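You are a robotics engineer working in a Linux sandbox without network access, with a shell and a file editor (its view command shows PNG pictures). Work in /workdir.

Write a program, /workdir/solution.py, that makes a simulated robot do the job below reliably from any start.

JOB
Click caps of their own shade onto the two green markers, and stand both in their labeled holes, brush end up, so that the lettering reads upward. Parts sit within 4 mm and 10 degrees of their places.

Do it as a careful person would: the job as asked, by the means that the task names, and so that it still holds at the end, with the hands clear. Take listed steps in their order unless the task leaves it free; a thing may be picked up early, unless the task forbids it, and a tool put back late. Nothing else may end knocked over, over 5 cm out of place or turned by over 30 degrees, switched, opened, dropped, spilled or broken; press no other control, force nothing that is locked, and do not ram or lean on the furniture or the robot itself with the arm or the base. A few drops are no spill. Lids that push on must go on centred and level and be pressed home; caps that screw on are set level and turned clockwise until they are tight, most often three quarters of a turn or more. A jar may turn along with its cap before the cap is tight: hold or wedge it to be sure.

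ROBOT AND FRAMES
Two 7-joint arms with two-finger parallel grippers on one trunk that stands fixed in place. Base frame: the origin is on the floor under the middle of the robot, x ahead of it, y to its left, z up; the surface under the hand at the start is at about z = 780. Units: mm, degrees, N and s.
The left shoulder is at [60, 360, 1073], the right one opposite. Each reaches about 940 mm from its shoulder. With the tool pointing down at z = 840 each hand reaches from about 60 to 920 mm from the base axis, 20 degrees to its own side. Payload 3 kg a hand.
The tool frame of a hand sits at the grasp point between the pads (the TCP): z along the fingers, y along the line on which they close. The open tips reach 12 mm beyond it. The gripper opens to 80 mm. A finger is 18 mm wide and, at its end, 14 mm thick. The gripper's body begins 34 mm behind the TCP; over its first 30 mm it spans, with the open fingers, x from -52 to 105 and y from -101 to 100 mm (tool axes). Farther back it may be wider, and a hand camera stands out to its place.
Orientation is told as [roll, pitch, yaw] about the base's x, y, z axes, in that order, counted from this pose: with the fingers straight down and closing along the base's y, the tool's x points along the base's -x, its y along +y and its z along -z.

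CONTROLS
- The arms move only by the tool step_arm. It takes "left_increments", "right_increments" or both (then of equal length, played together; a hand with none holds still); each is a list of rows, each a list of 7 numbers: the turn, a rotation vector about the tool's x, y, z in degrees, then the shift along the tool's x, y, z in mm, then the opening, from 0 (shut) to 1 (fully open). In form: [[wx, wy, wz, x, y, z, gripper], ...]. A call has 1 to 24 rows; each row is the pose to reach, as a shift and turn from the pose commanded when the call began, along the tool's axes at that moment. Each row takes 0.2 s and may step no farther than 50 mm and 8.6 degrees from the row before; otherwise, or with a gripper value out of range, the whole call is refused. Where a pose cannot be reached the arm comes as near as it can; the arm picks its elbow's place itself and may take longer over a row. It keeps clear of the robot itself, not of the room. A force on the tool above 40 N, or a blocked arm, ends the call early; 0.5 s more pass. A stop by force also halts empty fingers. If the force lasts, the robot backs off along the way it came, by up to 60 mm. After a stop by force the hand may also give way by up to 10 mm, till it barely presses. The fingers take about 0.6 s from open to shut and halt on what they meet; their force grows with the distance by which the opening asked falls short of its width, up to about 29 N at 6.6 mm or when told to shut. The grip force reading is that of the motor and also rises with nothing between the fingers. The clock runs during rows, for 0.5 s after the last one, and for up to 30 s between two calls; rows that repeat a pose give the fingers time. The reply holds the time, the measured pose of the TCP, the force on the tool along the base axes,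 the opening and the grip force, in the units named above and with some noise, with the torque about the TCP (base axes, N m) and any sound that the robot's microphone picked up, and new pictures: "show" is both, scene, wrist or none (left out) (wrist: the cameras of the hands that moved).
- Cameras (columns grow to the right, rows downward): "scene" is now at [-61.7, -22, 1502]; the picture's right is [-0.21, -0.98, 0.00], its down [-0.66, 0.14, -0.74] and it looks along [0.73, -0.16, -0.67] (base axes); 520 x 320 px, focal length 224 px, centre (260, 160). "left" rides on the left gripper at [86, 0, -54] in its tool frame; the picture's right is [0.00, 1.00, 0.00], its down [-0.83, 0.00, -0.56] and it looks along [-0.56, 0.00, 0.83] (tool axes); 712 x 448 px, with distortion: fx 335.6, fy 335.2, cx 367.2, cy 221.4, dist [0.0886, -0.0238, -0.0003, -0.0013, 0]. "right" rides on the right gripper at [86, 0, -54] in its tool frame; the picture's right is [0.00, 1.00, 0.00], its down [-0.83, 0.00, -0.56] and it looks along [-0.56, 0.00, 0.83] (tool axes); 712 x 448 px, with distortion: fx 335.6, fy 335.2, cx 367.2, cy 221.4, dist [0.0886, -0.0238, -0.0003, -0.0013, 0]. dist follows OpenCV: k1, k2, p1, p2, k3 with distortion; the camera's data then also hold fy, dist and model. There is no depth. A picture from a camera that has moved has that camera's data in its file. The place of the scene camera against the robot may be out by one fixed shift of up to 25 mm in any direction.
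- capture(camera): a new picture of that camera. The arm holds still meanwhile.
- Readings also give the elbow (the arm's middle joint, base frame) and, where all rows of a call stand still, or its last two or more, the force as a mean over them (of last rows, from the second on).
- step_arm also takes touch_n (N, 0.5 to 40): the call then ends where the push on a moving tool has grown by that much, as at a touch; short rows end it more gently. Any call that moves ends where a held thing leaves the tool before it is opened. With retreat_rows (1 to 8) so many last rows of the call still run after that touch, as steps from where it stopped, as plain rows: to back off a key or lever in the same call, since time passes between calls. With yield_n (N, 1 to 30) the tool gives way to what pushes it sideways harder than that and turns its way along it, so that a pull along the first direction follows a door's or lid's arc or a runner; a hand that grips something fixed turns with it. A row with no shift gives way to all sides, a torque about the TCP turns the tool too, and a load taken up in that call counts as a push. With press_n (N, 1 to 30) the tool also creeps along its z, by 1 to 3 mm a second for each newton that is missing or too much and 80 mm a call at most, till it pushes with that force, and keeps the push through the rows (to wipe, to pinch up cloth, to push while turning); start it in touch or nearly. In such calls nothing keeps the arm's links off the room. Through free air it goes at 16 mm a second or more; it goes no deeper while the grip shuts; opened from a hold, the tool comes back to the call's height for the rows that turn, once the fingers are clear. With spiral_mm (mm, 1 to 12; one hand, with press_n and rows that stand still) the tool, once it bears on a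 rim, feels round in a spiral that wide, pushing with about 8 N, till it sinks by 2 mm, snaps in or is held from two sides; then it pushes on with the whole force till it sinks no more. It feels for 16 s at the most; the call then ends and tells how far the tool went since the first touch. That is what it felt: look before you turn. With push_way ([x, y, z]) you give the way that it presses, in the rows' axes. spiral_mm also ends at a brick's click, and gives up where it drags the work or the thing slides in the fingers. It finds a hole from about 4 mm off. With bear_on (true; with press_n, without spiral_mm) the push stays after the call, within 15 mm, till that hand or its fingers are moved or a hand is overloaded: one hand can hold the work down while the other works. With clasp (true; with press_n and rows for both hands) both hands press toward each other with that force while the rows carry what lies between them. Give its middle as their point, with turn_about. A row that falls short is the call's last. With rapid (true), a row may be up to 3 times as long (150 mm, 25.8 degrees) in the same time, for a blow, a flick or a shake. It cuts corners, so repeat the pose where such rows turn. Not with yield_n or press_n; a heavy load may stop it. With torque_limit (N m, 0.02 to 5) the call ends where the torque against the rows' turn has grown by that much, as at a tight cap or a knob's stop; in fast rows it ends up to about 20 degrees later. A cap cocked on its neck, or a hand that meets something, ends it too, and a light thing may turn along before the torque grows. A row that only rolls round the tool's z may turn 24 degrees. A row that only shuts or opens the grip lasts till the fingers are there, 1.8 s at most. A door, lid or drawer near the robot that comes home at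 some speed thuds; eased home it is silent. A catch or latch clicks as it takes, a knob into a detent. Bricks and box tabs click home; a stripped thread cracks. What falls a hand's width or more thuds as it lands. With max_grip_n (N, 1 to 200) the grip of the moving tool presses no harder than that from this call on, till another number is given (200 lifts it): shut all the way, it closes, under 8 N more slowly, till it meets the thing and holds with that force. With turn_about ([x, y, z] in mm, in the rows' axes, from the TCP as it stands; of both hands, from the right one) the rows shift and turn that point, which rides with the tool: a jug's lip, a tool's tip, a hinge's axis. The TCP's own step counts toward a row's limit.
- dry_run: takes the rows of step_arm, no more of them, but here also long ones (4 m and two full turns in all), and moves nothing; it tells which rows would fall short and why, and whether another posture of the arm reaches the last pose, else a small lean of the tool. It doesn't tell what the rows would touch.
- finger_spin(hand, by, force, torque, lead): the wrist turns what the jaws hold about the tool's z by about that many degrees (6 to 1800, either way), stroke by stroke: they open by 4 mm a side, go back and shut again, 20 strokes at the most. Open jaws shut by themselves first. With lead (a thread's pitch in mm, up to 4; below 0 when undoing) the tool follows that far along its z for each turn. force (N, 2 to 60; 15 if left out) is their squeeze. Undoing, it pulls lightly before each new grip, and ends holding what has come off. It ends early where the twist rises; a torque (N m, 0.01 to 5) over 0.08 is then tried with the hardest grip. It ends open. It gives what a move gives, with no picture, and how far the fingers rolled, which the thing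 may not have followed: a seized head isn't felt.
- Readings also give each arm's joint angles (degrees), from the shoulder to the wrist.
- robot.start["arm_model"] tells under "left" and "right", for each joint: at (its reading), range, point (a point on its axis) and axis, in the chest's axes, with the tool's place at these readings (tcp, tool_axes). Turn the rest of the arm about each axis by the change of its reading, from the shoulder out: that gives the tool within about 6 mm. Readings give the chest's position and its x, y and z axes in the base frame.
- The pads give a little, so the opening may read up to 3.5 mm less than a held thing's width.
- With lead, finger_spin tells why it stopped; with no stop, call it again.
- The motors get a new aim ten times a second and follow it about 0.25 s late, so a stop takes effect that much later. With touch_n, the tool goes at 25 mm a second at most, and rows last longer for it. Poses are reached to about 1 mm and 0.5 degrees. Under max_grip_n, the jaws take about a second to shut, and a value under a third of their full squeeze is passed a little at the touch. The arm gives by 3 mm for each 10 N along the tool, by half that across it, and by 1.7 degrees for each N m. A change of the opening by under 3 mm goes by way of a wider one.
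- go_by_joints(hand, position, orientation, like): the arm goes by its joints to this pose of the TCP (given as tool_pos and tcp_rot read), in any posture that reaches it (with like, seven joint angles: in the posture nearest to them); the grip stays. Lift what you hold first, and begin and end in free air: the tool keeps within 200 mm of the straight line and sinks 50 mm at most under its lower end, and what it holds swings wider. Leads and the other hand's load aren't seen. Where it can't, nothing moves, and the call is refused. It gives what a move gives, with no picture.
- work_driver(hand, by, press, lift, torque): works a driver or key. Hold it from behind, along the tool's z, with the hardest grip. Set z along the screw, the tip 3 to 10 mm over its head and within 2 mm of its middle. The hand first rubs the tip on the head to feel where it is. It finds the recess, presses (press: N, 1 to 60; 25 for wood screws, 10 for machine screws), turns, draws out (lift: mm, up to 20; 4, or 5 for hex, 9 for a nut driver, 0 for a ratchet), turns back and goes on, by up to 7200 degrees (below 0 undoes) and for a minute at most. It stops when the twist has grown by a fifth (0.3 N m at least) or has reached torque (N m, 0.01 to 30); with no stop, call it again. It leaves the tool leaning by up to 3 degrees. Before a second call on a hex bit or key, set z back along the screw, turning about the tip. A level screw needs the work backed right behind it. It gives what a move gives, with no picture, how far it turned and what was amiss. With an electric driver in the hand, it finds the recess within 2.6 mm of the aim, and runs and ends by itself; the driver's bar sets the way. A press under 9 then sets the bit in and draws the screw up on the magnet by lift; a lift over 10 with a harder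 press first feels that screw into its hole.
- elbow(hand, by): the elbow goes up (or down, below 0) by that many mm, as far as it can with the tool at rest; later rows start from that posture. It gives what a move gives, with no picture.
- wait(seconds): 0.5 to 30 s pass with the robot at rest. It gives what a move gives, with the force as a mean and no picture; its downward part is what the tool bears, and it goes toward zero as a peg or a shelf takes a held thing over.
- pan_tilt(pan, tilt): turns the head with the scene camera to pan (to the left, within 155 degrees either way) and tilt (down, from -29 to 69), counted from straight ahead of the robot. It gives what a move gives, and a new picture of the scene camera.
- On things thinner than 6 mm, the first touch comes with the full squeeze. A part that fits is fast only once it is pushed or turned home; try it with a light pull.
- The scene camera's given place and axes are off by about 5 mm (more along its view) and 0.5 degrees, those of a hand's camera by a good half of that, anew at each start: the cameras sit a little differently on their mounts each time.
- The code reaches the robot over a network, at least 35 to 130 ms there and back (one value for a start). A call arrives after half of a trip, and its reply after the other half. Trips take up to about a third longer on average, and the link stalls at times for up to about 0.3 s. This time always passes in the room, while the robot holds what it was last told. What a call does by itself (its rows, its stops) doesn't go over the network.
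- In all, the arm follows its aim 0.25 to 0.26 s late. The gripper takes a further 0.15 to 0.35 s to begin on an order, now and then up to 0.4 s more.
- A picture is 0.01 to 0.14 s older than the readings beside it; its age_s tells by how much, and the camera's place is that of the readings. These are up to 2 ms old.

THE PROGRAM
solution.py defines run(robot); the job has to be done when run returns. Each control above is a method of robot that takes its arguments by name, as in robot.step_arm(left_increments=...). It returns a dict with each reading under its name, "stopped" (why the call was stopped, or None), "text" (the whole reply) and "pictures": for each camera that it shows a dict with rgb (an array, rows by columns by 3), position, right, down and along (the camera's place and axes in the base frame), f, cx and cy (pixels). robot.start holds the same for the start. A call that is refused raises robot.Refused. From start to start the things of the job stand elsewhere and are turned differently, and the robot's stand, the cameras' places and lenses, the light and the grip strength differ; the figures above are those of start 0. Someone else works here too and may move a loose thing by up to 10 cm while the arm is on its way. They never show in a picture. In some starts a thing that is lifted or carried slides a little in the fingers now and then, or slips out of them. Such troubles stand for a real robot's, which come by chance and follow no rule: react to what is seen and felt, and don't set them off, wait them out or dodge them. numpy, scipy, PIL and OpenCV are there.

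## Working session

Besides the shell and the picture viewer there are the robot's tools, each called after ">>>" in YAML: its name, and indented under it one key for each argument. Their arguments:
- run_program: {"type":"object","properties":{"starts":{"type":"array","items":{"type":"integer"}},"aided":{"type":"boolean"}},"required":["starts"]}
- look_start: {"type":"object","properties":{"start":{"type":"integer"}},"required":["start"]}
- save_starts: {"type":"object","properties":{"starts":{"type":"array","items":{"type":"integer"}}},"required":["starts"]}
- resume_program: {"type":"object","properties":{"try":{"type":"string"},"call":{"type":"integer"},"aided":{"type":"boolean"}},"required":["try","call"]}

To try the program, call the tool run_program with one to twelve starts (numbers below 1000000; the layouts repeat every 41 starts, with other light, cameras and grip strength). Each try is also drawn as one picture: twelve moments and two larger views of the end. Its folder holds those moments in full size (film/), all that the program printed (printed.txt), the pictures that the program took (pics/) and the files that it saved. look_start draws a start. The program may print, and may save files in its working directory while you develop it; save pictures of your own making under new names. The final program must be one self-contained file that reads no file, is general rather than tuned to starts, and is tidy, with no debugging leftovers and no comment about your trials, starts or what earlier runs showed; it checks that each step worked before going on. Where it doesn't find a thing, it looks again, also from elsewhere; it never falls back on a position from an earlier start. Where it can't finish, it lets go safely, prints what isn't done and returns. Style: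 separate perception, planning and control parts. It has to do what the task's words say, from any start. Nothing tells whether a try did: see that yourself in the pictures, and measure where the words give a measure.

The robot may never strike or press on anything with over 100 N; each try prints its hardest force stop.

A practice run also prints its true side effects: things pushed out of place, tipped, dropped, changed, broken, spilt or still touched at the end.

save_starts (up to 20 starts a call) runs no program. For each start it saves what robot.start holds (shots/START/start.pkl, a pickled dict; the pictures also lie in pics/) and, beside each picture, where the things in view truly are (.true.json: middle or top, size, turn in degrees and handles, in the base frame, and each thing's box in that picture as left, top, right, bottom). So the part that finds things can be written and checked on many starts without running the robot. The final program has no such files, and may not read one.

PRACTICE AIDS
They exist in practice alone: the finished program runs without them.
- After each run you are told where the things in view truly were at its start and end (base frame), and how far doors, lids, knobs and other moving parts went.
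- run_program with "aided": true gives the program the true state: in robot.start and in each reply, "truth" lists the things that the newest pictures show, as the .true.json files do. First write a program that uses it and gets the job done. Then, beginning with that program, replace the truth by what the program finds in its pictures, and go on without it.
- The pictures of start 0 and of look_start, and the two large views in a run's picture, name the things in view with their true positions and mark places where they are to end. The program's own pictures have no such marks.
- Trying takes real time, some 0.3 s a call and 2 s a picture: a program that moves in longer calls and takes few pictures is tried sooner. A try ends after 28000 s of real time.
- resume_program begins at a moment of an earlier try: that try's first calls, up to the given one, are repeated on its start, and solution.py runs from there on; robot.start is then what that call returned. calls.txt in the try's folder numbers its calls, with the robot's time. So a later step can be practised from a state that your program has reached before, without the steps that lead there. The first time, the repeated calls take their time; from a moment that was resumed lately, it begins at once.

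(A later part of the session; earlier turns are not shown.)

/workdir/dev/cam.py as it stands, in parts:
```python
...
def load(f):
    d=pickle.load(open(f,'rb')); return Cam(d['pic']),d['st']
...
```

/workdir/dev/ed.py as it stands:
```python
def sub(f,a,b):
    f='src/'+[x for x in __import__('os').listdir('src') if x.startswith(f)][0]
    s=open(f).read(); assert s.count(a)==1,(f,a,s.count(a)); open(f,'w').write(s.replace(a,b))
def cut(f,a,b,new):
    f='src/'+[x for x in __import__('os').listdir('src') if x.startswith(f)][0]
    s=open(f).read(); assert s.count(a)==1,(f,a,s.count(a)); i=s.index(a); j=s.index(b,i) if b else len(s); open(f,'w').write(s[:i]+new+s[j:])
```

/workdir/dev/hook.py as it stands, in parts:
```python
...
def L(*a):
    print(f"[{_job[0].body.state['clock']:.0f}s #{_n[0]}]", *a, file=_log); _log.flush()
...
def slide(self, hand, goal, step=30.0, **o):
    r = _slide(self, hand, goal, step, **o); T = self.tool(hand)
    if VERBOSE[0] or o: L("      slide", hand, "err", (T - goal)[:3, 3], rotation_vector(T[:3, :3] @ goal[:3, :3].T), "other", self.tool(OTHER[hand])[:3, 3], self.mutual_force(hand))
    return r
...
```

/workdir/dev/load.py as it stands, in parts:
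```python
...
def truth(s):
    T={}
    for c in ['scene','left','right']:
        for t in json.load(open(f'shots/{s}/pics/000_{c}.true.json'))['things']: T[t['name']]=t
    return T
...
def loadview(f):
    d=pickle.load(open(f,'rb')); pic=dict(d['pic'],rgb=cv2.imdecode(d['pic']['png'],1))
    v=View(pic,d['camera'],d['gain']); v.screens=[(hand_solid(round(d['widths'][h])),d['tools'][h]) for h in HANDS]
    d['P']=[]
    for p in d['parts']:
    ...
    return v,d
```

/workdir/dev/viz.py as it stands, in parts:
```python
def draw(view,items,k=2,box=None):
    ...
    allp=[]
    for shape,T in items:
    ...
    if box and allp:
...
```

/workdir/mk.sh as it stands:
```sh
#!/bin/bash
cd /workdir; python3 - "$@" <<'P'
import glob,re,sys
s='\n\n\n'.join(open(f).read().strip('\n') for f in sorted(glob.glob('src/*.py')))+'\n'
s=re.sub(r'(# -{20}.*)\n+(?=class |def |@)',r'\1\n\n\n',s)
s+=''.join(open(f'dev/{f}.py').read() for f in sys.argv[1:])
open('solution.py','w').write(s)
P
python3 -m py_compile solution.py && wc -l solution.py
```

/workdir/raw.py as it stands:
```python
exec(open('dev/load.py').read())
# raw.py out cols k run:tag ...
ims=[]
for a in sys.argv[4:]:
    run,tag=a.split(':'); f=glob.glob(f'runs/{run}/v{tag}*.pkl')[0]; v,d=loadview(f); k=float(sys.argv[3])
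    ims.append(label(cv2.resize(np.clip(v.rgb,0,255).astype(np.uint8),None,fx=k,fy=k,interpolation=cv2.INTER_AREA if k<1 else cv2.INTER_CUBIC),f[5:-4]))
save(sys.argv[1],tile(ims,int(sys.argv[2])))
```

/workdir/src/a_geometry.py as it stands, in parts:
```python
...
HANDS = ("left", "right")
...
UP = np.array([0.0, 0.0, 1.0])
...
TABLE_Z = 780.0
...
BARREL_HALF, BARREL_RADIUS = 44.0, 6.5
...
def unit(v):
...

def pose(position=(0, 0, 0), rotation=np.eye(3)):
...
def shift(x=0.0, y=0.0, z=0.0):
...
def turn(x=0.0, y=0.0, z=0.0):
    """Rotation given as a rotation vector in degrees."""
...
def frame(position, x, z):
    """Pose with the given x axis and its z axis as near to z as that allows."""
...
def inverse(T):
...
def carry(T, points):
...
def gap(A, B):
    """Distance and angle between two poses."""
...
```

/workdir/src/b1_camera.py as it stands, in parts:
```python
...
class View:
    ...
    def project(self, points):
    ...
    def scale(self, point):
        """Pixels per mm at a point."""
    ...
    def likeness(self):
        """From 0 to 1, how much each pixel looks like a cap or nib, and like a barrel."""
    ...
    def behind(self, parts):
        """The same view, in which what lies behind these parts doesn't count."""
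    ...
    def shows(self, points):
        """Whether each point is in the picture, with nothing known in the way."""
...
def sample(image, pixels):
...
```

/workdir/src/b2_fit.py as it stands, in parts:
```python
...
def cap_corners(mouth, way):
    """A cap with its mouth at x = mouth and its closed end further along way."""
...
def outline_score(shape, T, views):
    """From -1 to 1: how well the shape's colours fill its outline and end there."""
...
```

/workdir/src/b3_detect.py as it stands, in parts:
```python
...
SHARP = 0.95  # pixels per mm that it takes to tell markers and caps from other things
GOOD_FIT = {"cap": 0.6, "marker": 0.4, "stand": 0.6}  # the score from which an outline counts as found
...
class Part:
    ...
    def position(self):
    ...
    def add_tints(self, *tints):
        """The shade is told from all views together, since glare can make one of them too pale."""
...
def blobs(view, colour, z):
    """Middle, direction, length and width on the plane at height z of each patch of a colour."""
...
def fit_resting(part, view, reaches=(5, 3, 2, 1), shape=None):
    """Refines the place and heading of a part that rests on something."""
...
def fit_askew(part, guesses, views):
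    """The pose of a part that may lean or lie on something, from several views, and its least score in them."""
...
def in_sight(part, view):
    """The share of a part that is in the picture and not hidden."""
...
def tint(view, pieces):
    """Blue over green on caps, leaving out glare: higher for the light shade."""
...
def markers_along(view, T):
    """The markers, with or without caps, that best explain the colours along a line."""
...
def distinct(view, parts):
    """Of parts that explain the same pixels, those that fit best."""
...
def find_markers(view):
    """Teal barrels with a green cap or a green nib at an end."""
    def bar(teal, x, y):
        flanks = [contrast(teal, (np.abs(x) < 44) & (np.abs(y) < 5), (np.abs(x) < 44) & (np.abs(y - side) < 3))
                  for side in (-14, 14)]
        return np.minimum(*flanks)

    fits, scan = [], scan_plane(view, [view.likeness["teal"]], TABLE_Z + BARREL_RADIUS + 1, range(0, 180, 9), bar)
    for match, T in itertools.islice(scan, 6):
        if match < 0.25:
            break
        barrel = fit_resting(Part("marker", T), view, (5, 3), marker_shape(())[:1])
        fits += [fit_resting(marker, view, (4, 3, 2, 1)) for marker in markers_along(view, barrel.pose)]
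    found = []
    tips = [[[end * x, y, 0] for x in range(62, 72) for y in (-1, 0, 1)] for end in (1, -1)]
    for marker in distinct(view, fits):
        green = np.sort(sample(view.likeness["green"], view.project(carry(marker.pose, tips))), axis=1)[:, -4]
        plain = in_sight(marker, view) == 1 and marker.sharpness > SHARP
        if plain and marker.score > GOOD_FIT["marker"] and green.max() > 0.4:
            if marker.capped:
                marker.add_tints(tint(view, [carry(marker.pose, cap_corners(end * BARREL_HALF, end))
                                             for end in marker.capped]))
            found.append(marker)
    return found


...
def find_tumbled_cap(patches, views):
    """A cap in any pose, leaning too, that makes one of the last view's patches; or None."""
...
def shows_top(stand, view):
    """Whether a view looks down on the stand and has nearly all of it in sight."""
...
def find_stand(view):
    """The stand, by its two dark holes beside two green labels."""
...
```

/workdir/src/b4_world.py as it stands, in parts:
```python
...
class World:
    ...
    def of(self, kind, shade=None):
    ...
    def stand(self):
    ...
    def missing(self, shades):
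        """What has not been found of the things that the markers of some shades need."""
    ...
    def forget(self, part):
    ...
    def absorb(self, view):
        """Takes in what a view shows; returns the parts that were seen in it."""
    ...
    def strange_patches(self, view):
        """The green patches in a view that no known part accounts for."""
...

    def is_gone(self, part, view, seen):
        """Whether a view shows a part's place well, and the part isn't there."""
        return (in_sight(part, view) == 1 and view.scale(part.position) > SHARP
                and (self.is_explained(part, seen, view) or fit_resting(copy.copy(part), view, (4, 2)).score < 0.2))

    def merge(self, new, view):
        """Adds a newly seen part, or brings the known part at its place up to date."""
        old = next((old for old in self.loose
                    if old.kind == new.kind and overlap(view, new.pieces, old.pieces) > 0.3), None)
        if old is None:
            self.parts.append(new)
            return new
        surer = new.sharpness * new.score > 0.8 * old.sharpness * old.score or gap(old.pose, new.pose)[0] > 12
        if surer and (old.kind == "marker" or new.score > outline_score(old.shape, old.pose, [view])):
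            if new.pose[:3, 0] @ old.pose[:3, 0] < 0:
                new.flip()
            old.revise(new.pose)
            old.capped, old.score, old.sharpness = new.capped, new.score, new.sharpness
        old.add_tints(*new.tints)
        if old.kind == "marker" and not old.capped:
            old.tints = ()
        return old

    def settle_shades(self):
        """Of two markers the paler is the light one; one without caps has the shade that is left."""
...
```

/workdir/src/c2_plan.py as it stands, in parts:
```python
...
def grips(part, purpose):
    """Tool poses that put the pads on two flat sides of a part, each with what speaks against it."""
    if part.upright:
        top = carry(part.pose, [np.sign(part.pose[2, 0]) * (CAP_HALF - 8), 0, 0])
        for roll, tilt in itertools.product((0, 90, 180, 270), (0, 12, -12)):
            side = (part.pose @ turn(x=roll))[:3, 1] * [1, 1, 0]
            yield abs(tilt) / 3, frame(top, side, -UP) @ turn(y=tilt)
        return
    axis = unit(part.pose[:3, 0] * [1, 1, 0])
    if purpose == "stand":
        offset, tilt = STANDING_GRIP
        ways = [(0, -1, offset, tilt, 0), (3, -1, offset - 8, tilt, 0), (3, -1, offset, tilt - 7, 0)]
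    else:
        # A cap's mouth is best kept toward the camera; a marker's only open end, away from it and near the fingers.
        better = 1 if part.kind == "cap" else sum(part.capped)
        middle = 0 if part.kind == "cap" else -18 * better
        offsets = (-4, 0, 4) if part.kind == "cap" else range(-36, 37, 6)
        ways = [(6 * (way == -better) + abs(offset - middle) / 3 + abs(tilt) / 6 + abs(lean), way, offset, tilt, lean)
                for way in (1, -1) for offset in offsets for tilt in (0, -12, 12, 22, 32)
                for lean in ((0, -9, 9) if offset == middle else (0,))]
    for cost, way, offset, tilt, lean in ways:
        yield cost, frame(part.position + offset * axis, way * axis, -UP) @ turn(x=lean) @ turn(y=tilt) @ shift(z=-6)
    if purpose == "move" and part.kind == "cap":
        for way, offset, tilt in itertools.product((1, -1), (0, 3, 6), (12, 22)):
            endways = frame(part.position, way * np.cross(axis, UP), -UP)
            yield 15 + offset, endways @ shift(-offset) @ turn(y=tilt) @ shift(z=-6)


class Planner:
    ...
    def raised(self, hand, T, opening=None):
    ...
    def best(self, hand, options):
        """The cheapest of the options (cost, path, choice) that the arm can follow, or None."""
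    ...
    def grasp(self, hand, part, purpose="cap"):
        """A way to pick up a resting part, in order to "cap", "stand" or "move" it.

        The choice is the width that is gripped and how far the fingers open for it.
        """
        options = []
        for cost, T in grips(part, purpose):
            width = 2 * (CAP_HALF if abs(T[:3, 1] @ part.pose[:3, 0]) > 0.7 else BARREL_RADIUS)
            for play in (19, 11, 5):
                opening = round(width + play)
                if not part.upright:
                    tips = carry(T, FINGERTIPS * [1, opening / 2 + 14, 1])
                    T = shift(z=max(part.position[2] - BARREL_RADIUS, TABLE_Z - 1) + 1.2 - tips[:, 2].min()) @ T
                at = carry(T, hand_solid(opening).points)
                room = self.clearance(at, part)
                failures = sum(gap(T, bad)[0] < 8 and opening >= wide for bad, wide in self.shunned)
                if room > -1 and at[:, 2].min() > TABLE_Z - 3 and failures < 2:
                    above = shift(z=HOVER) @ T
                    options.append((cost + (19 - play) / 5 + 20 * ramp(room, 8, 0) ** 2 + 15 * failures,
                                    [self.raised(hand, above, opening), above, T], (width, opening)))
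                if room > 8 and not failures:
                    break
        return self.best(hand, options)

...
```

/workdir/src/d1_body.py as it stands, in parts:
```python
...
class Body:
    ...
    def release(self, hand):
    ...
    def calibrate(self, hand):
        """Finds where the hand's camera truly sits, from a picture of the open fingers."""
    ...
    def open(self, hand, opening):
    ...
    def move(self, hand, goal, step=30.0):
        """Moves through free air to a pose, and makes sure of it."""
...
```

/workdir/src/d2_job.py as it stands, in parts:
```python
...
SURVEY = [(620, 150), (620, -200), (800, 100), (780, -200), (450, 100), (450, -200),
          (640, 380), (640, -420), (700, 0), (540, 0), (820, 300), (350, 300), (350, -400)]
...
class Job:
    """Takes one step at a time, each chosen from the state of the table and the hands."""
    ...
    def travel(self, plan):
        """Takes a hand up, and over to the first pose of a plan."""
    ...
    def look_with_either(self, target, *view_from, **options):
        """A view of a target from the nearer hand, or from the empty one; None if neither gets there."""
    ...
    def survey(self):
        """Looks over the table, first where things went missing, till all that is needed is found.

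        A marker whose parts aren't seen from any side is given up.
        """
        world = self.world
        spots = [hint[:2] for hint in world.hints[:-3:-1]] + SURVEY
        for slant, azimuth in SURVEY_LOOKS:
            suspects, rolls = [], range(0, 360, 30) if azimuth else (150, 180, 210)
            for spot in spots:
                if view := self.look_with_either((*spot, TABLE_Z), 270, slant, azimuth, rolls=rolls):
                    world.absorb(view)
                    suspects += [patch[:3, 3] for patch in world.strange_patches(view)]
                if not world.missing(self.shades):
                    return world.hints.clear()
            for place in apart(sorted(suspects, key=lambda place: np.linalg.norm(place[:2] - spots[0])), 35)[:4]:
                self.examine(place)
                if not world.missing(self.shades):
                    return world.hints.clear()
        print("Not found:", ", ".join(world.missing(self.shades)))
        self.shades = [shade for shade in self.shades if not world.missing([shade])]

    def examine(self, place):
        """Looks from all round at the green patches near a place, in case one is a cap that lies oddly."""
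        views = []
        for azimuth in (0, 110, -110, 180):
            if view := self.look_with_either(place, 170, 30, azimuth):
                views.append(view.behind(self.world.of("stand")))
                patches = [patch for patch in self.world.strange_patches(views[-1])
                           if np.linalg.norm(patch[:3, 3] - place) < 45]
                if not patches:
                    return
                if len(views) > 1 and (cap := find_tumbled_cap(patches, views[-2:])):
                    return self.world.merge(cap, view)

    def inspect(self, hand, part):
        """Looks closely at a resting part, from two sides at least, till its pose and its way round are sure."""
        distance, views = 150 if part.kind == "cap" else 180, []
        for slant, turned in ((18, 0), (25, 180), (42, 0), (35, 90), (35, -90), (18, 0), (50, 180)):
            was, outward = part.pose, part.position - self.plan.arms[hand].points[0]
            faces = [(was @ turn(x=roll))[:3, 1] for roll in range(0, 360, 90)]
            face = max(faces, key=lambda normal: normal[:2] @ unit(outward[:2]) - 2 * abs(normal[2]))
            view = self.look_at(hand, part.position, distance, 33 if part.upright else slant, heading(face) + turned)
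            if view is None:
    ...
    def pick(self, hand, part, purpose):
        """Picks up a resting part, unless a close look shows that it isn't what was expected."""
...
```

```bash
cd /workdir; ls dev; cat > dev/probe.py <<'P'

def work(self):
    for view in [self.body.calibrate(hand) for hand in HANDS]:
        self.world.absorb(view)
    for spot in SURVEY[:1] + [(640, 380), (550, 280), (450, 100)]:
        if view := self.look_with_either((*spot, TABLE_Z), 270, 15, 0, rolls=(150, 180, 210)):
            self.world.absorb(view)
    for d in (170, 220):
        for azimuth in (0, 110, -110, 180):
            self.look_with_either(np.array([600., 290, 790]), d, 30, azimuth)
Job.work = work
P
./mk.sh hook probe
```

```text
base.py
cam.py
collect.py
e1.py
e2.py
e3.py
e4.py
e5.py
e6.py
e7.py
e8.py
ed.py
hook.py
kin.py
load.py
util.py
viz.py
2073 solution.py
```

>>> resume_program:
  try: "028_start22"
  call: 902
  aided: true

```text
start 22: the program ran to its end; ended at 1762 s after 36 calls; force stops 0; side effects: none; picture: runs/030_start22/film.png
truly, at the start (base frame, mm): light green marker middle [716.0, -152.0, 790.0], turned 171.0 degrees; dark green marker middle [761.0, 190.0, 786.0], turned -121.0 degrees; light green brush tip cap middle [749.0, 126.0, 787.0], turned 59.0 degrees; light green fine tip cap middle [820.0, 207.0, 787.0], turned 45.0 degrees; dark green brush tip cap middle [634.0, 198.0, 797.0], turned -86.0 degrees; grid paper pad middle [715.0, -61.0, 782.0], turned -79.0 degrees; turtle card strip middle [703.0, -30.0, 784.0]; wooden marker stand middle [660.0, 312.0, 803.0], turned -90.0 degrees; white card panel middle [698.0, -295.0, 780.0]; dark green fine tip cap middle [696.0, 230.0, 787.0],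 turned 59.0 degrees; stamp scrubber middle [675.0, 440.0, 786.0], turned -88.0 degrees; spray button middle [680.0, 575.0, 892.0], slid to -0.0 (shut 0.0, open 6.0); square punch lever middle [904.0, -300.0, 833.0], turned to -0.0 degrees (shut 0.0, open 20.0); green card strip middle [690.0, -410.0, 780.0]; stamp cleaner spray middle [680.0, 575.0, 830.0], turned -90.0 degrees; turtle stamp case lid middle [939.0, -79.0, 794.0], turned to -0.0 degrees (shut 0.0, open 178.0)
truly, at the end (base frame, mm): light green marker middle [528.0, 284.0, 787.0], turned -89.0 degrees; dark green marker middle [520.0, 176.0, 786.0], turned -180.0 degrees; light green brush tip cap middle [575.0, 285.0, 787.0], turned 91.0 degrees; light green fine tip cap middle [452.0, 283.0, 787.0], turned -89.0 degrees; dark green brush tip cap middle [568.0, 30.0, 787.0], turned 33.0 degrees; stamp cleaner spray middle [680.0, 575.0, 830.0], turned -90.0 degrees; green card strip middle [690.0, -410.0, 780.0]; stamp scrubber middle [675.0, 440.0, 786.0], turned -88.0 degrees; dotted embossing plate middle [675.0, -575.0, 783.0], turned -88.0 degrees; white card panel middle [698.0, -295.0, 780.0]; gift box lid middle [675.0, 740.0, 816.0], turned -84.0 degrees; wooden marker stand middle [660.0, 312.0, 803.0], turned -90.0 degrees; gift box middle [675.0, 740.0, 800.0], turned -84.0 degrees; dark green fine tip cap middle [520.0, 253.0, 787.0], turned 0.0 degrees; flower stamp middle [800.0, 425.0, 789.0], turned -100.0 degrees; small white card middle [810.0, -565.0, 780.0]
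truly, parts that move: spray button slides from 0 (shut) to 6 (open) mm: -0 at the start, -0 to -0 on the way, -0 at the end; square punch lever turns from 0 (shut) to 20 (open) degrees: -0 at the start, -0 to -0 on the way, -0 at the end; turtle stamp case lid turns from 0 (shut) to 178 (open) degrees: -0 at the start, -0 to -0 on the way, -0 at the end; embossing machine crank turns from 0 (shut) to 360 (open) degrees: -0 at the start, -0 to -0 on the way, -0 at the end
Not done: the dark green marker does not stand capped in its hole.
Not done: the light green marker does not stand capped in its hole.
```

```bash
cd /workdir; cat > dev/probe.py <<'P'

def drop_on_stand(self, case):
    world, body = self.world, self.body
    marker = world.of("marker", "dark")[0]
    self.pick("left", marker, "move")
    S = world.stand.position
    # heading of the marker from the stand's edge outward, where its high end is, how it leans
    heading_, high, pitch = case
    d = turn(z=heading_)[:3, 0]
    opts = []
    for way in (1, -1):
        ax = d * np.cos(np.radians(pitch)) - UP * np.sin(np.radians(pitch))
        M = frame(S + high + 50 * ax + [0, 0, 12], way * ax, UP)
        for roll in (0, 180):
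            T = M @ turn(x=roll) @ inverse(marker.grip)
            if T[2, 2] < -0.5: opts.append((0, [self.plan.raised("left", T), T], None))
    plan = self.plan.best("left", opts)
    self.travel(plan)
    body.move("left", shift(z=20) @ plan.path[1])
    body.slide("left", plan.path[1], 2, touch_n=3)
    body.release("left")
    body.move("left", shift(z=80) @ body.aim["left"])
    world.forget(marker)
    return marker.position

def work(self):
    for view in [self.body.calibrate(hand) for hand in HANDS]:
        self.world.absorb(view)
    self.survey()
    S = self.world.stand.position
    k = int(S[0] + S[1] + 5) // 50 % 4
    case = [(180, [-24, 5, 0], 20), (215, [-22, -20, 0], 22), (-90, [0, -36, 0], 20), (20, [-47, -17, 0], 0)][k]
    L("case", case)
    at = drop_on_stand(self, case)
    for spot in [at[:2]] + SURVEY[:1]:
        if view := self.look_with_either((*spot, TABLE_Z), 270, 15, 0, rolls=(150, 180, 210)):
            self.world.absorb(view)
    for d in (170, 220):
        for azimuth in (0, 110, -110, 180):
            self.look_with_either(at * [1, 1, 0] + [0, 0, 787], d, 30, azimuth)
Job.work = work
P
./mk.sh hook probe; python3 - <<'P'
exec(open('dev/load.py').read())
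for s in range(16):
    S=truth(s)['wooden marker stand']['centre']; print(s,S[:2],int(S[0]+S[1]+5)//50%4,end='; ')
P
```

```text
2103 solution.py
0 [710.0, 112.0] 0; 1 [560.0, 262.0] 0; 2 [660.0, 112.0] 3; 3 [560.0, 212.0] 3; 4 [510.0, 162.0] 1; 5 [560.0, 112.0] 1; 6 [510.0, 212.0] 2; 7 [560.0, 212.0] 3; 8 [610.0, 212.0] 0; 9 [510.0, 262.0] 3; 10 [660.0, 262.0] 2; 11 [560.0, 162.0] 2; 12 [610.0, 262.0] 1; 13 [560.0, 112.0] 1; 14 [610.0, 312.0] 2; 15 [610.0, 212.0] 0; 
```

>>> run_program:
  starts: [1,12,10,3]
  aided: true

```text
start 1: the program ran to its end; ended at 131 s after 56 calls; force stops 0; side effects: none; picture: runs/031_start1/film.png
truly, at the start (base frame, mm): light green marker middle [586.0, -204.0, 790.0], turned 166.0 degrees; dark green marker middle [663.0, 141.0, 786.0], turned -123.0 degrees; light green brush tip cap middle [640.0, 70.0, 787.0], turned 54.0 degrees; light green fine tip cap middle [749.0, 174.0, 787.0], turned 57.0 degrees; dark green brush tip cap middle [536.0, 152.0, 797.0], turned -87.0 degrees; wooden marker stand middle [560.0, 262.0, 803.0], turned -90.0 degrees; spray button middle [580.0, 525.0, 892.0], slid to -0.0 (shut 0.0, open 6.0); stamp scrubber middle [575.0, 390.0, 786.0], turned -88.0 degrees; grid paper pad middle [592.0, -114.0, 782.0], turned -83.0 degrees; square punch lever middle [804.0, -350.0, 833.0], turned to -0.0 degrees (shut 0.0, open 20.0); turtle card strip middle [582.0, -82.0, 784.0]; white card panel middle [598.0, -345.0, 780.0]; dark green fine tip cap middle [598.0, 182.0, 787.0], turned 57.0 degrees; stamp cleaner spray middle [580.0, 525.0, 830.0], turned -90.0 degrees; turtle stamp case lid middle [839.0, -129.0, 794.0], turned to -0.0 degrees (shut 0.0, open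 178.0); square punch middle [805.0, -350.0, 803.0], turned -90.0 degrees
truly, at the end (base frame, mm): light green marker middle [586.0, -204.0, 790.0], turned 166.0 degrees; dark green marker middle [503.0, 267.0, 819.0], turned -90.0 degrees; dark green brush tip cap middle [536.0, 152.0, 797.0], turned -87.0 degrees; stamp cleaner spray middle [580.0, 525.0, 830.0], turned -90.0 degrees; stamp scrubber middle [575.0, 390.0, 786.0], turned -88.0 degrees; green card strip middle [590.0, -460.0, 780.0]; white card panel middle [598.0, -345.0, 780.0]; dark green fine tip cap middle [431.0, 267.0, 792.0], turned 90.0 degrees; gift box lid middle [575.0, 690.0, 816.0], turned -84.0 degrees; wooden marker stand middle [560.0, 262.0, 803.0], turned -90.0 degrees; gift box middle [575.0, 690.0, 800.0], turned -84.0 degrees; dotted embossing plate middle [575.0, -625.0, 783.0], turned -88.0 degrees; star stamp middle [695.0, 455.0, 789.0], turned -70.0 degrees; flower stamp middle [700.0, 375.0, 789.0], turned -100.0 degrees; thanks stamp middle [695.0, 285.0, 789.0], turned -82.0 degrees; grid paper pad middle [592.0, -114.0, 782.0], turned -83.0 degrees
truly, parts that move: spray button slides from 0 (shut) to 6 (open) mm: -0 at the start, -0 to -0 on the way, -0 at the end; square punch lever turns from 0 (shut) to 20 (open) degrees: -0 at the start, -0 to -0 on the way, -0 at the end; turtle stamp case lid turns from 0 (shut) to 178 (open) degrees: -0 at the start, -0 to -0 on the way, -0 at the end
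Not done: the dark green marker does not stand capped in its hole.
Not done: the light green marker does not stand capped in its hole.

start 12: the program ran to its end; ended at 128 s after 55 calls; force stops 0; side effects: none; picture: runs/031_start12/film.png
truly, at the start (base frame, mm): light green marker middle [633.0, -208.0, 790.0], turned 177.0 degrees; dark green marker middle [710.0, 141.0, 786.0], turned -123.0 degrees; light green brush tip cap middle [634.0, 72.0, 787.0], turned 65.0 degrees; light green fine tip cap middle [749.0, 94.0, 787.0], turned 90.0 degrees; dark green brush tip cap middle [583.0, 154.0, 797.0], turned -88.0 degrees; wooden marker stand middle [610.0, 262.0, 803.0], turned -90.0 degrees; spray button middle [630.0, 525.0, 892.0], slid to -0.0 (shut 0.0, open 6.0); stamp scrubber middle [625.0, 390.0, 786.0], turned -88.0 degrees; thanks stamp middle [745.0, 285.0, 789.0], turned -82.0 degrees; dark green fine tip cap middle [646.0, 184.0, 787.0], turned 57.0 degrees; flower stamp middle [750.0, 375.0, 789.0], turned -100.0 degrees; turtle card strip middle [606.0, -89.0, 784.0]; stamp cleaner spray middle [630.0, 525.0, 830.0], turned -90.0 degrees; grid paper pad middle [621.0, -119.0, 782.0], turned -72.0 degrees; star stamp middle [745.0, 455.0, 789.0], turned -70.0 degrees; black ink pad lid middle [865.0, 255.0, 794.0], turned -86.0 degrees
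truly, at the end (base frame, mm): light green marker middle [633.0, -208.0, 790.0], turned 177.0 degrees; dark green marker middle [498.0, 218.0, 787.0], turned 74.0 degrees; light green brush tip cap middle [634.0, 72.0, 787.0], turned 65.0 degrees; dark green brush tip cap middle [583.0, 154.0, 797.0], turned -88.0 degrees; stamp cleaner spray middle [630.0, 525.0, 830.0], turned -90.0 degrees; stamp scrubber middle [625.0, 390.0, 786.0], turned -88.0 degrees; green card strip middle [640.0, -460.0, 780.0]; dark green fine tip cap middle [519.0, 292.0, 787.0], turned -106.0 degrees; white card panel middle [648.0, -345.0, 780.0]; gift box lid middle [625.0, 690.0, 816.0], turned -84.0 degrees; wooden marker stand middle [610.0, 262.0, 803.0], turned -90.0 degrees; gift box middle [625.0, 690.0, 800.0], turned -84.0 degrees; dotted embossing plate middle [625.0, -625.0, 783.0], turned -88.0 degrees; star stamp middle [745.0, 455.0, 789.0], turned -70.0 degrees; flower stamp middle [750.0, 375.0, 789.0], turned -100.0 degrees; thanks stamp middle [745.0, 285.0, 789.0], turned -82.0 degrees
truly, parts that move: spray button slides from 0 (shut) to 6 (open) mm: -0 at the start, -0 to -0 on the way, -0 at the end; square punch lever turns from 0 (shut) to 20 (open) degrees: -0 at the start, -0 to -0 on the way, -0 at the end; turtle stamp case lid turns from 0 (shut) to 178 (open) degrees: -0 at the start, -0 to -0 on the way, -0 at the end
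Not done: the dark green marker does not stand capped in its hole.
Not done: the light green marker does not stand capped in its hole.

start 10: the program ran to its end; ended at 121 s after 56 calls; force stops 0; side effects: none; picture: runs/031_start10/film.png
truly, at the start (base frame, mm): light green marker middle [647.0, -204.0, 790.0], turned 175.0 degrees; dark green marker middle [801.0, 174.0, 786.0], turned -113.0 degrees; light green brush tip cap middle [659.0, 75.0, 787.0], turned 63.0 degrees; light green fine tip cap middle [819.0, 200.0, 787.0], turned 84.0 degrees; dark green brush tip cap middle [674.0, 163.0, 797.0], turned -77.0 degrees; spray button middle [680.0, 525.0, 892.0], slid to -0.0 (shut 0.0, open 6.0); grid paper pad middle [639.0, -114.0, 782.0], turned -75.0 degrees; stamp cleaner spray middle [680.0, 525.0, 830.0], turned -90.0 degrees; white card panel middle [698.0, -345.0, 780.0]; turtle card strip middle [625.0, -84.0, 784.0]; stamp scrubber middle [675.0, 390.0, 786.0], turned -88.0 degrees; wooden marker stand middle [660.0, 262.0, 803.0], turned -90.0 degrees; square punch lever middle [904.0, -350.0, 833.0], turned to -0.0 degrees (shut 0.0, open 20.0); green card strip middle [690.0, -460.0, 780.0]; star stamp middle [795.0, 455.0, 789.0], turned -70.0 degrees; flower stamp middle [800.0, 375.0, 789.0], turned -100.0 degrees
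truly, at the end (base frame, mm): light green marker middle [647.0, -204.0, 790.0], turned 175.0 degrees; dark green marker middle [660.0, 127.0, 786.0], turned -179.0 degrees; light green brush tip cap middle [653.0, 60.0, 787.0], turned 56.0 degrees; dark green brush tip cap middle [674.0, 163.0, 797.0], turned -77.0 degrees; stamp cleaner spray middle [680.0, 525.0, 830.0], turned -90.0 degrees; stamp scrubber middle [675.0, 390.0, 786.0], turned -88.0 degrees; green card strip middle [690.0, -460.0, 780.0]; white card panel middle [698.0, -345.0, 780.0]; gift box lid middle [675.0, 690.0, 816.0], turned -84.0 degrees; wooden marker stand middle [660.0, 262.0, 803.0], turned -90.0 degrees; gift box middle [675.0, 690.0, 800.0], turned -84.0 degrees; dotted embossing plate middle [675.0, -625.0, 783.0], turned -88.0 degrees; star stamp middle [795.0, 455.0, 789.0], turned -70.0 degrees; flower stamp middle [800.0, 375.0, 789.0], turned -100.0 degrees; dark green fine tip cap middle [658.0, 203.0, 787.0], turned 1.0 degrees; grid paper pad middle [639.0, -114.0, 782.0], turned -75.0 degrees
truly, parts that move: spray button slides from 0 (shut) to 6 (open) mm: -0 at the start, -0 to -0 on the way, -0 at the end; square punch lever turns from 0 (shut) to 20 (open) degrees: -0 at the start, -0 to -0 on the way, -0 at the end
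Not done: the dark green marker does not stand capped in its hole.
Not done: the light green marker does not stand capped in its hole.

start 3: the program ran to its end; ended at 162 s after 71 calls; force stops 0; side effects: none; picture: runs/031_start3/film.png
truly, at the start (base frame, mm): light green marker middle [518.0, -229.0, 790.0], turned 140.0 degrees; dark green marker middle [668.0, 89.0, 786.0], turned -124.0 degrees; light green brush tip cap middle [690.0, -9.0, 787.0], turned 28.0 degrees; light green fine tip cap middle [739.0, 128.0, 787.0], turned 39.0 degrees; dark green brush tip cap middle [541.0, 103.0, 797.0], turned -88.0 degrees; wooden marker stand middle [560.0, 212.0, 803.0], turned -90.0 degrees; spray button middle [580.0, 475.0, 892.0], slid to -0.0 (shut 0.0, open 6.0); stamp scrubber middle [575.0, 340.0, 786.0], turned -88.0 degrees; thanks stamp middle [695.0, 235.0, 789.0], turned -82.0 degrees; dark green fine tip cap middle [604.0, 132.0, 787.0], turned 56.0 degrees; flower stamp middle [700.0, 325.0, 789.0], turned -100.0 degrees; grid paper pad middle [564.0, -152.0, 782.0], turned -110.0 degrees; turtle card strip middle [570.0, -119.0, 784.0]; stamp cleaner spray middle [580.0, 475.0, 830.0], turned -90.0 degrees; star stamp middle [695.0, 405.0, 789.0], turned -70.0 degrees; black ink pad lid middle [815.0, 205.0, 794.0], turned -86.0 degrees
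truly, at the end (base frame, mm): light green marker middle [518.0, -229.0, 790.0], turned 140.0 degrees; dark green marker middle [574.0, 217.0, 832.0], turned -70.0 degrees; light green brush tip cap middle [690.0, -9.0, 787.0], turned 28.0 degrees; dark green brush tip cap middle [541.0, 103.0, 797.0], turned -88.0 degrees; stamp cleaner spray middle [580.0, 475.0, 830.0], turned -90.0 degrees; stamp scrubber middle [575.0, 340.0, 786.0], turned -88.0 degrees; white card panel middle [598.0, -395.0, 780.0]; green card strip middle [590.0, -510.0, 780.0]; dark green fine tip cap middle [502.0, 191.0, 832.0], turned 110.0 degrees; gift box lid middle [575.0, 640.0, 816.0], turned -84.0 degrees; wooden marker stand middle [560.0, 212.0, 803.0], turned -90.0 degrees; gift box middle [575.0, 640.0, 800.0], turned -84.0 degrees; star stamp middle [695.0, 405.0, 789.0], turned -70.0 degrees; dotted embossing plate middle [575.0, -675.0, 783.0], turned -88.0 degrees; flower stamp middle [700.0, 325.0, 789.0], turned -100.0 degrees; grid paper pad middle [564.0, -152.0, 782.0], turned -110.0 degrees
truly, parts that move: spray button slides from 0 (shut) to 6 (open) mm: -0 at the start, -0 to -0 on the way, -0 at the end; turtle stamp case lid turns from 0 (shut) to 178 (open) degrees: -0 at the start, -0 to -0 on the way, -0 at the end; square punch lever turns from 0 (shut) to 20 (open) degrees: -0 at the start, -0 to -0 on the way, -0 at the end; square punch ram slides from 0 (shut) to 8 (open) mm: -0 at the start, -0 to -0 on the way, -0 at the end
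Not done: the dark green marker does not stand capped in its hole.
Not done: the light green marker does not stand capped in its hole.
```

```bash
cd /workdir; python3 - <<'P'
exec(open('dev/ed.py').read())
sub('b3','''    found = []
    tips = [[[end * x, y, 0] for x in range(62, 72) for y in (-1, 0, 1)] for end in (1, -1)]
    for marker in distinct(view, fits):
        green = np.sort(sample(view.likeness["green"], view.project(carry(marker.pose, tips))), axis=1)[:, -4]
        plain = in_sight(marker, view) == 1 and marker.sharpness > SHARP
        if plain and marker.score > GOOD_FIT["marker"] and green.max() > 0.4:
            if marker.capped:
                marker.add_tints(tint(view, [carry(marker.pose, cap_corners(end * BARREL_HALF, end))
                                             for end in marker.capped]))
            found.append(marker)
    return found
''','''    return green_markers(view, fits)


def green_markers(view, fits):
    """Of fitted markers, those that are in plain sight, fit well and have a green end."""
    found = []
    tips = [[[end * x, y, 0] for x in range(62, 72) for y in (-1, 0, 1)] for end in (1, -1)]
    for marker in distinct(view, fits):
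        green = np.sort(sample(view.likeness["green"], view.project(carry(marker.pose, tips))), axis=1)[:, -4]
        plain = in_sight(marker, view) == 1 and marker.sharpness > SHARP
        if plain and marker.score > GOOD_FIT["marker"] and green.max() > 0.4:
            if marker.capped:
                marker.add_tints(tint(view, [carry(marker.pose, cap_corners(end * BARREL_HALF, end))
                                             for end in marker.capped]))
            found.append(marker)
    return found


def teal_bars(view):
    """Where a barrel might lie, to judge by the long teal patches."""
    for middle, angle, length, width in blobs(view, "teal", TABLE_Z + BARREL_RADIUS):
        if 60 < length < 260 and 8 < width < length / 3:
            yield shift(*middle) @ turn(z=angle)


def find_tumbled_marker(bars, views):
    """A marker that may lean or lie on something, on a line that makes a bar in each of two views; or None."""
    eyes, fits = [view.camera[:3, 3] for view in views], []
    for pair in itertools.product(*bars):
        rays = [bar[:3, 3] - eye for bar, eye in zip(pair, eyes)]
        normals = [unit(np.cross(ray, bar[:3, 0])) for ray, bar in zip(rays, pair)]
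        axis = np.cross(*normals)
        middle = eyes[1] + rays[1] * ((eyes[0] - eyes[1]) @ normals[0]) / (rays[1] @ normals[0])
        if np.linalg.norm(axis) > 0.2 and 0 < middle[2] - TABLE_Z < 80 and abs(unit(axis)[2]) < 0.75:
            for marker in markers_along(views[1], frame(middle, axis, UP)):
                marker.pose, marker.score = fit_askew(marker, [marker.pose], views)
                marker.sharpness = views[1].scale(middle)
                fits.append(marker)
    return next(iter(green_markers(views[1], fits)), None)
''')
P
cat > t_tumble.py <<'P'
exec(open('dev/load.py').read())
for run in sys.argv[1:]:
    fs=sorted(glob.glob(f'runs/{run}/v*work*.pkl'))
    V=[loadview(f) for f in fs]
    t=V[-1][1]['truth']; t=t['things'] if isinstance(t,dict) else t
    print(run,[(x['name'],x['centre']) for x in t if 'dark green' in x['name']])
    views=[v.behind([p for p in d['P'] if p.kind=='stand']) for v,d in V]
    for i,v in enumerate(views):
        B=[list(teal_bars(x)) for x in views[max(i-1,0):i+1]]
        t0=time.time(); m=i and find_tumbled_marker(B,views[i-1:i+1]); t1=time.time()-t0
        print(fs[i][-20:],[b[:2,3].round() for b in B[-1]],'flat',[(x.position,round(x.score,2)) for x in find_markers(v)],'tumbled',m and (m.position,m.pose[:3,0]*100,m.capped,m.shade,round(m.score,2)),round(t1,1))
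P
OMP_NUM_THREADS=1 python3 t_tumble.py 031_start1 031_start3 | sed 's/array//g'; python3 raw.py v/r.png 3 0.6 $(for f in $(ls runs/031_start1/v*work* | tail -9 | head -6) $(ls runs/031_start3/v*work* | tail -9 | head -6); do echo $f | sed 's#runs/\(.*\)/v\([0-9]*\)_.*#\1:\2#'; done)
```

```text
031_start1 [('dark green marker', [503.0, 267.0, 819.0]), ('dark green brush tip cap', [536.0, 152.0, 797.0]), ('dark green fine tip cap', [431.0, 267.0, 792.0])]
1/v034_left_work.pkl [([515., 266.])] flat [] tumbled 0 0.0
1/v036_left_work.pkl [([492., 284.])] flat [] tumbled None 0.2
1/v038_left_work.pkl [([540., 267.])] flat [] tumbled None 0.2
1/v040_left_work.pkl [([500., 290.])] flat [] tumbled (([489. , 266.8, 814.3]), ([93.7,  0.6, 35. ]), {-1}, 'dark', np.float32(0.92)) 0.2
1/v043_left_work.pkl [([500., 244.])] flat [] tumbled (([488.5, 267.1, 813.8]), ([93.6,  0.6, 35.3]), {-1}, 'dark', np.float32(0.91)) 0.2
1/v045_left_work.pkl [([482., 268.])] flat [] tumbled None 0.2
1/v048_left_work.pkl [([532., 267.])] flat [] tumbled None 0.0
1/v050_left_work.pkl [([497., 288.])] flat [] tumbled (([488.9, 267.2, 813.8]), ([93.6,  0.6, 35.1]), {-1}, 'dark', np.float32(0.9)) 0.3
1/v053_left_work.pkl [([497., 244.])] flat [] tumbled (([489.1, 266.8, 814.3]), ([93.6,  0.5, 35.2]), {-1}, 'dark', np.float32(0.91)) 0.2
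1/v055_left_work.pkl [([480., 267.])] flat [] tumbled None 0.2
031_start3 [('dark green marker', [574.0, 217.0, 832.0]), ('dark green brush tip cap', [541.0, 103.0, 797.0]), ('dark green fine tip cap', [502.0, 191.0, 832.0])]
3/v048_left_work.pkl [([786., 533.]), ([588., 216.])] flat [] tumbled 0 0.0
3/v050_left_work.pkl [([574., 230.])] flat [] tumbled None 0.2
3/v052_left_work.pkl [([614., 216.])] flat [] tumbled None 0.2
3/v054_left_work.pkl [([560., 254.])] flat [] tumbled None 0.2
3/v057_left_work.pkl [([557., 179.])] flat [] tumbled (([560.2, 211.8, 832.4]), ([-94. , -34.2,   0.1]), {1}, 'dark', np.float32(0.72)) 0.6
3/v059_left_work.pkl [([529., 216.])] flat [] tumbled None 0.7
3/v062_left_work.pkl [([611., 216.])] flat [] tumbled (([560.1, 211.7, 831.7]), ([-93.9, -34.4,   0.4]), {1}, 'dark', np.float32(0.79)) 0.3
3/v065_left_work.pkl [([559., 250.])] flat [] tumbled None 0.3
3/v067_left_work.pkl [([558., 181.])] flat [] tumbled (([560.2, 211.9, 832.2]), ([-93.9, -34.4,   0.1]), {1}, 'dark', np.float32(0.73)) 0.6
3/v069_left_work.pkl [([533., 216.])] flat [] tumbled None 0.2
```

View /workdir/v/r.png

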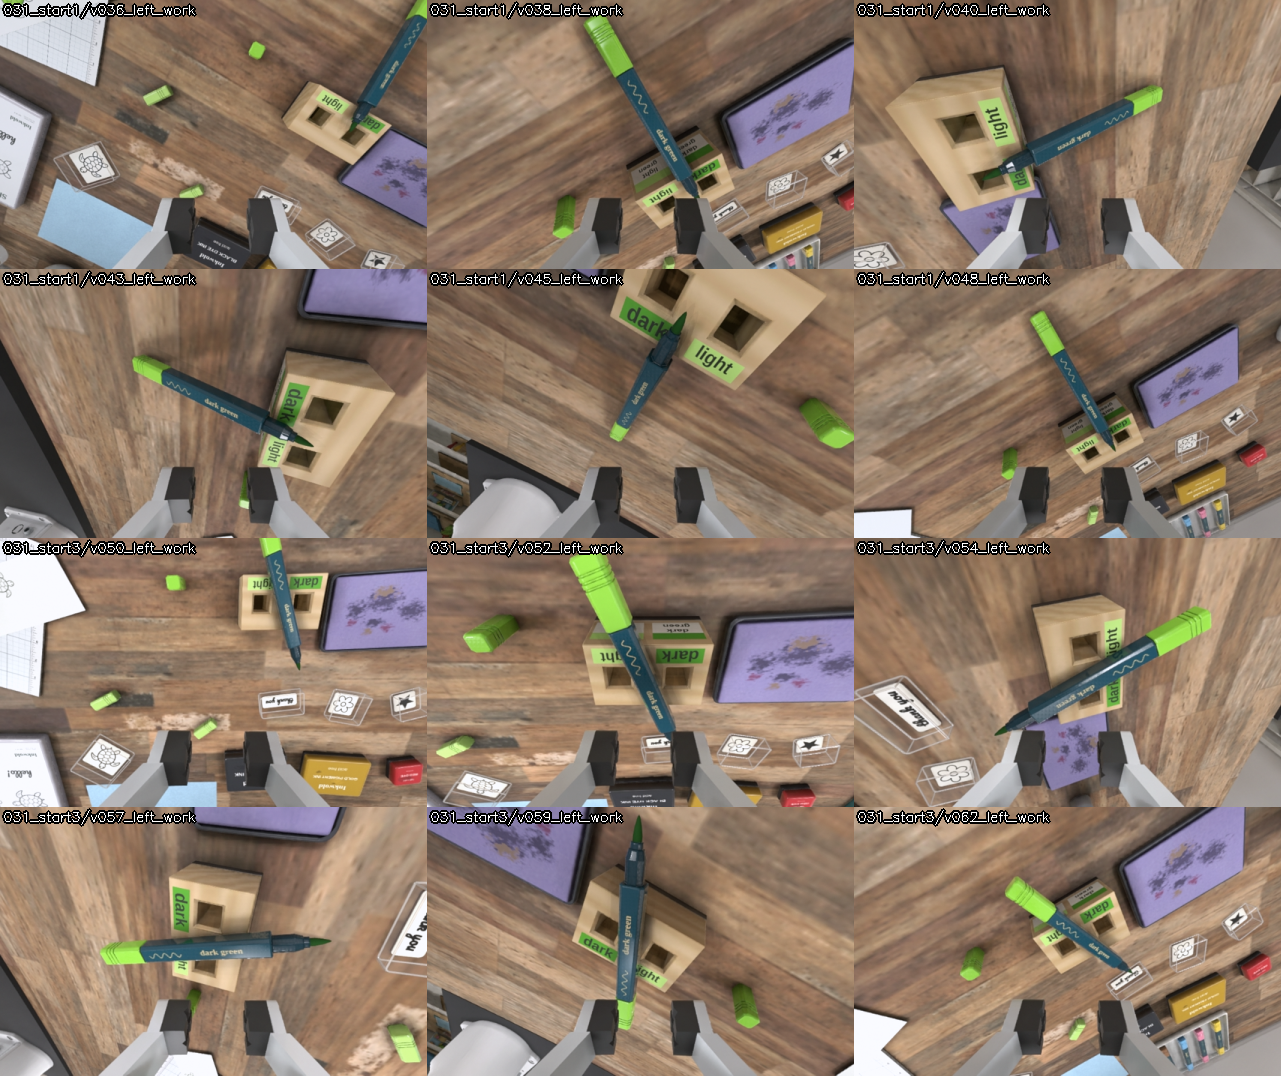

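```bash
cd /workdir; grep -h "absorb v0[3-9]" runs/031_start1/log.txt runs/031_start3/log.txt | cut -c1-260; cat > t_x.py <<'P'
exec(open('dev/load.py').read())
for run in sys.argv[1:]:
    fs=sorted(glob.glob(f'runs/{run}/v*work*.pkl'))
    V=[loadview(f) for f in fs]
    st=[p for p in loadview(sorted(glob.glob(f'runs/{run}/v*pick*.pkl'))[0])[1]['P'] if p.kind=='stand'][0]
    views=[v.behind([st]) for v,d in V]
    m=next(filter(None,(find_tumbled_marker([list(teal_bars(x)) for x in views[i-1:i+1]],views[i-1:i+1]) for i in range(1,10))))
    for f,(v,d) in zip(fs,V):
        a=fit_resting(copy.copy(st),v,(4,2,1,.8)); b=fit_resting(copy.copy(st),v.behind([m]),(4,2,1,.8)); s=find_stand(v.behind([m]))
        print(f[-20:],shows_top(st,v),shows_top(st,v.behind([m])),'%.2f %.1f  %.2f %.1f'%(a.score,gap(a.pose,st.pose)[0],b.score,gap(b.pose,st.pose)[0]),s and (s.shade,st.shade,np.array(gap(s.pose,st.pose))))
P
OMP_NUM_THREADS=1 python3 t_x.py 031_start1 031_start3
```

```text
[82s #34]   absorb v034_left_work <dark cap [535.5 152.  797.5] h2 up-1.00 c[] s1.00 l0.00> <light cap [750.6 173.9 786.8] h147 up0.00 c[] s0.99 l0.00> <light cap [640.3  69.8 786.8] h144 up0.00 c[] s0.89 l0.00>  missing ['the dark green marker']
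[88s #36]   absorb v036_left_work <dark cap [535.5 152.  797.5] h2 up-1.00 c[] s1.00 l0.00> <light cap [640.3  69.8 786.8] h144 up0.00 c[] s0.89 l0.00>  missing ['the dark green marker']
[115s #48]   absorb v048_left_work <light cap [690.   -8.8 786.8] h116 up0.00 c[] s0.96 l0.00> <dark cap [540.5 102.3 797.5] h1 up-1.00 c[] s1.00 l0.00>  missing ['the dark green marker']
[121s #50]   absorb v050_left_work <dark cap [540.5 102.3 797.5] h1 up-1.00 c[] s1.00 l0.00> <light cap [690.6  -9.2 786.8] h115 up0.00 c[] s0.88 l0.00>  missing ['the dark green marker']
1/v034_left_work.pkl True True 0.80 0.5  0.92 0.5 ('dark', 'dark', array([0.5, 0. ]))
1/v036_left_work.pkl True True 0.81 0.6  0.98 0.6 ('dark', 'dark', array([0.6, 0.1]))
1/v038_left_work.pkl False False 0.84 0.5  0.99 0.5 None
1/v040_left_work.pkl True True 0.81 0.4  0.99 0.4 ('dark', 'dark', array([0.4, 0. ]))
1/v043_left_work.pkl True True 0.87 0.6  1.00 0.6 ('dark', 'dark', array([0.6, 0.2]))
1/v045_left_work.pkl True False 0.87 0.3  0.99 0.3 None
1/v048_left_work.pkl False False 0.84 0.3  0.97 0.3 None
1/v050_left_work.pkl True True 0.82 0.2  0.99 0.2 ('dark', 'dark', array([0.2, 0.1]))
1/v053_left_work.pkl True True 0.92 0.8  0.98 0.8 ('dark', 'dark', array([0.8, 0.1]))
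1/v055_left_work.pkl True True 0.87 0.4  0.99 0.4 ('dark', 'dark', array([0.4, 0. ]))
3/v048_left_work.pkl True True 0.79 0.4  0.99 0.4 ('light', 'dark', array([ 36.2, 180. ]))
3/v050_left_work.pkl True True 0.82 0.3  0.98 0.2 None
3/v052_left_work.pkl True True 0.78 0.6  1.00 0.6 None
3/v054_left_work.pkl True True 0.70 0.6  0.99 0.6 None
3/v057_left_work.pkl True True 0.72 0.5  0.98 0.5 None
3/v059_left_work.pkl True True 0.84 0.6  0.99 0.4 None
3/v062_left_work.pkl True True 0.78 0.2  0.99 0.2 None
3/v065_left_work.pkl True True 0.71 0.5  0.98 0.5 None
3/v067_left_work.pkl True True 0.73 0.3  0.98 0.3 None
3/v069_left_work.pkl True True 0.84 0.6  0.99 0.5 None
```

```bash
cd /workdir; python3 - <<'P'
exec(open('dev/ed.py').read())
sub('c2','''    axis = unit(part.pose[:3, 0] * [1, 1, 0])
''','''    axis = unit(part.pose[:3, 0] * [1, 1, part.kind == "marker"])
''')
sub('c2','''            for play in (19, 11, 5):
''','''            underside = max(carry(T, [0, 0, 6])[2] - BARREL_RADIUS, TABLE_Z - 1)
            for play in (19, 11, 5):
''')
sub('c2','''shift(z=max(part.position[2] - BARREL_RADIUS, TABLE_Z - 1) + 1.2 - tips[:, 2].min()) @ T''','''shift(z=underside + 1.2 - tips[:, 2].min()) @ T''')
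sub('b4','''    def is_gone(self''','''    def strange_bars(self, view):
        """The long teal patches in a view that no known marker accounts for, while one is missing."""
        view = view.behind(self.of("marker"))
        return [bar for bar in teal_bars(view) if len(self.of("marker")) < 2 and view.shows(bar[None, :3, 3])[0]]

    def is_gone(self''')
sub('b4','''        if surer and (old.kind == "marker" or new.score > outline_score(old.shape, old.pose, [view])):
''','''        if surer and new.score > outline_score(old.shape, old.pose, [view]) - 0.15 * (old.kind == "marker"):
''')
sub('d2','''world.strange_patches(view)]
                if not''','''world.strange_patches(view) + world.strange_bars(view)]
                if not''')
cut('d2','    def examine','    def inspect(self','''    def examine(self, place):
        """Looks from all round at the strange patches near a place, in case one is a part that lies oddly."""
        world, views, bars = self.world, [], []
        for azimuth in (0, 110, -110, 180):
            if view := self.look_with_either(place, 170, 30, azimuth):
                views.append(view.behind(world.of("stand")))
                patches = [T for T in world.strange_patches(views[-1]) if np.linalg.norm(T[:3, 3] - place) < 45]
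                bars.append([T for T in world.strange_bars(view) if np.linalg.norm(T[:3, 3] - place) < 110])
                if not patches and not bars[-1]:
                    return
                if len(views) > 1:
                    if part := find_tumbled_marker(bars[-2:], views[-2:]) or find_tumbled_cap(patches, views[-2:]):
                        world.merge(part, view)
                        return world.settle_shades()

''')
P
python3 - <<'P'
s=open('/workdir/dev/probe.py').read()
i=s.index("    for spot in [at[:2]]")
s=s[:i].replace("def work(self):","_work = Job.work\ndef work(self):")+'''    self.body.calibrate = lambda hand: self.body.lens[hand]
    absorb = self.world.absorb; skip = [2]
    def once(v):
        skip[0] -= 1
        return absorb(v) if skip[0] < 0 else []
    self.world.absorb = once
    _work(self)
Job.work = work
'''
open('/workdir/dev/probe.py','w').write(s)
P
./mk.sh && python3 t_lint.py | grep -v "^2 [12] -"; ./mk.sh hook probe
```

```text
2004 solution.py
2141 solution.py
```

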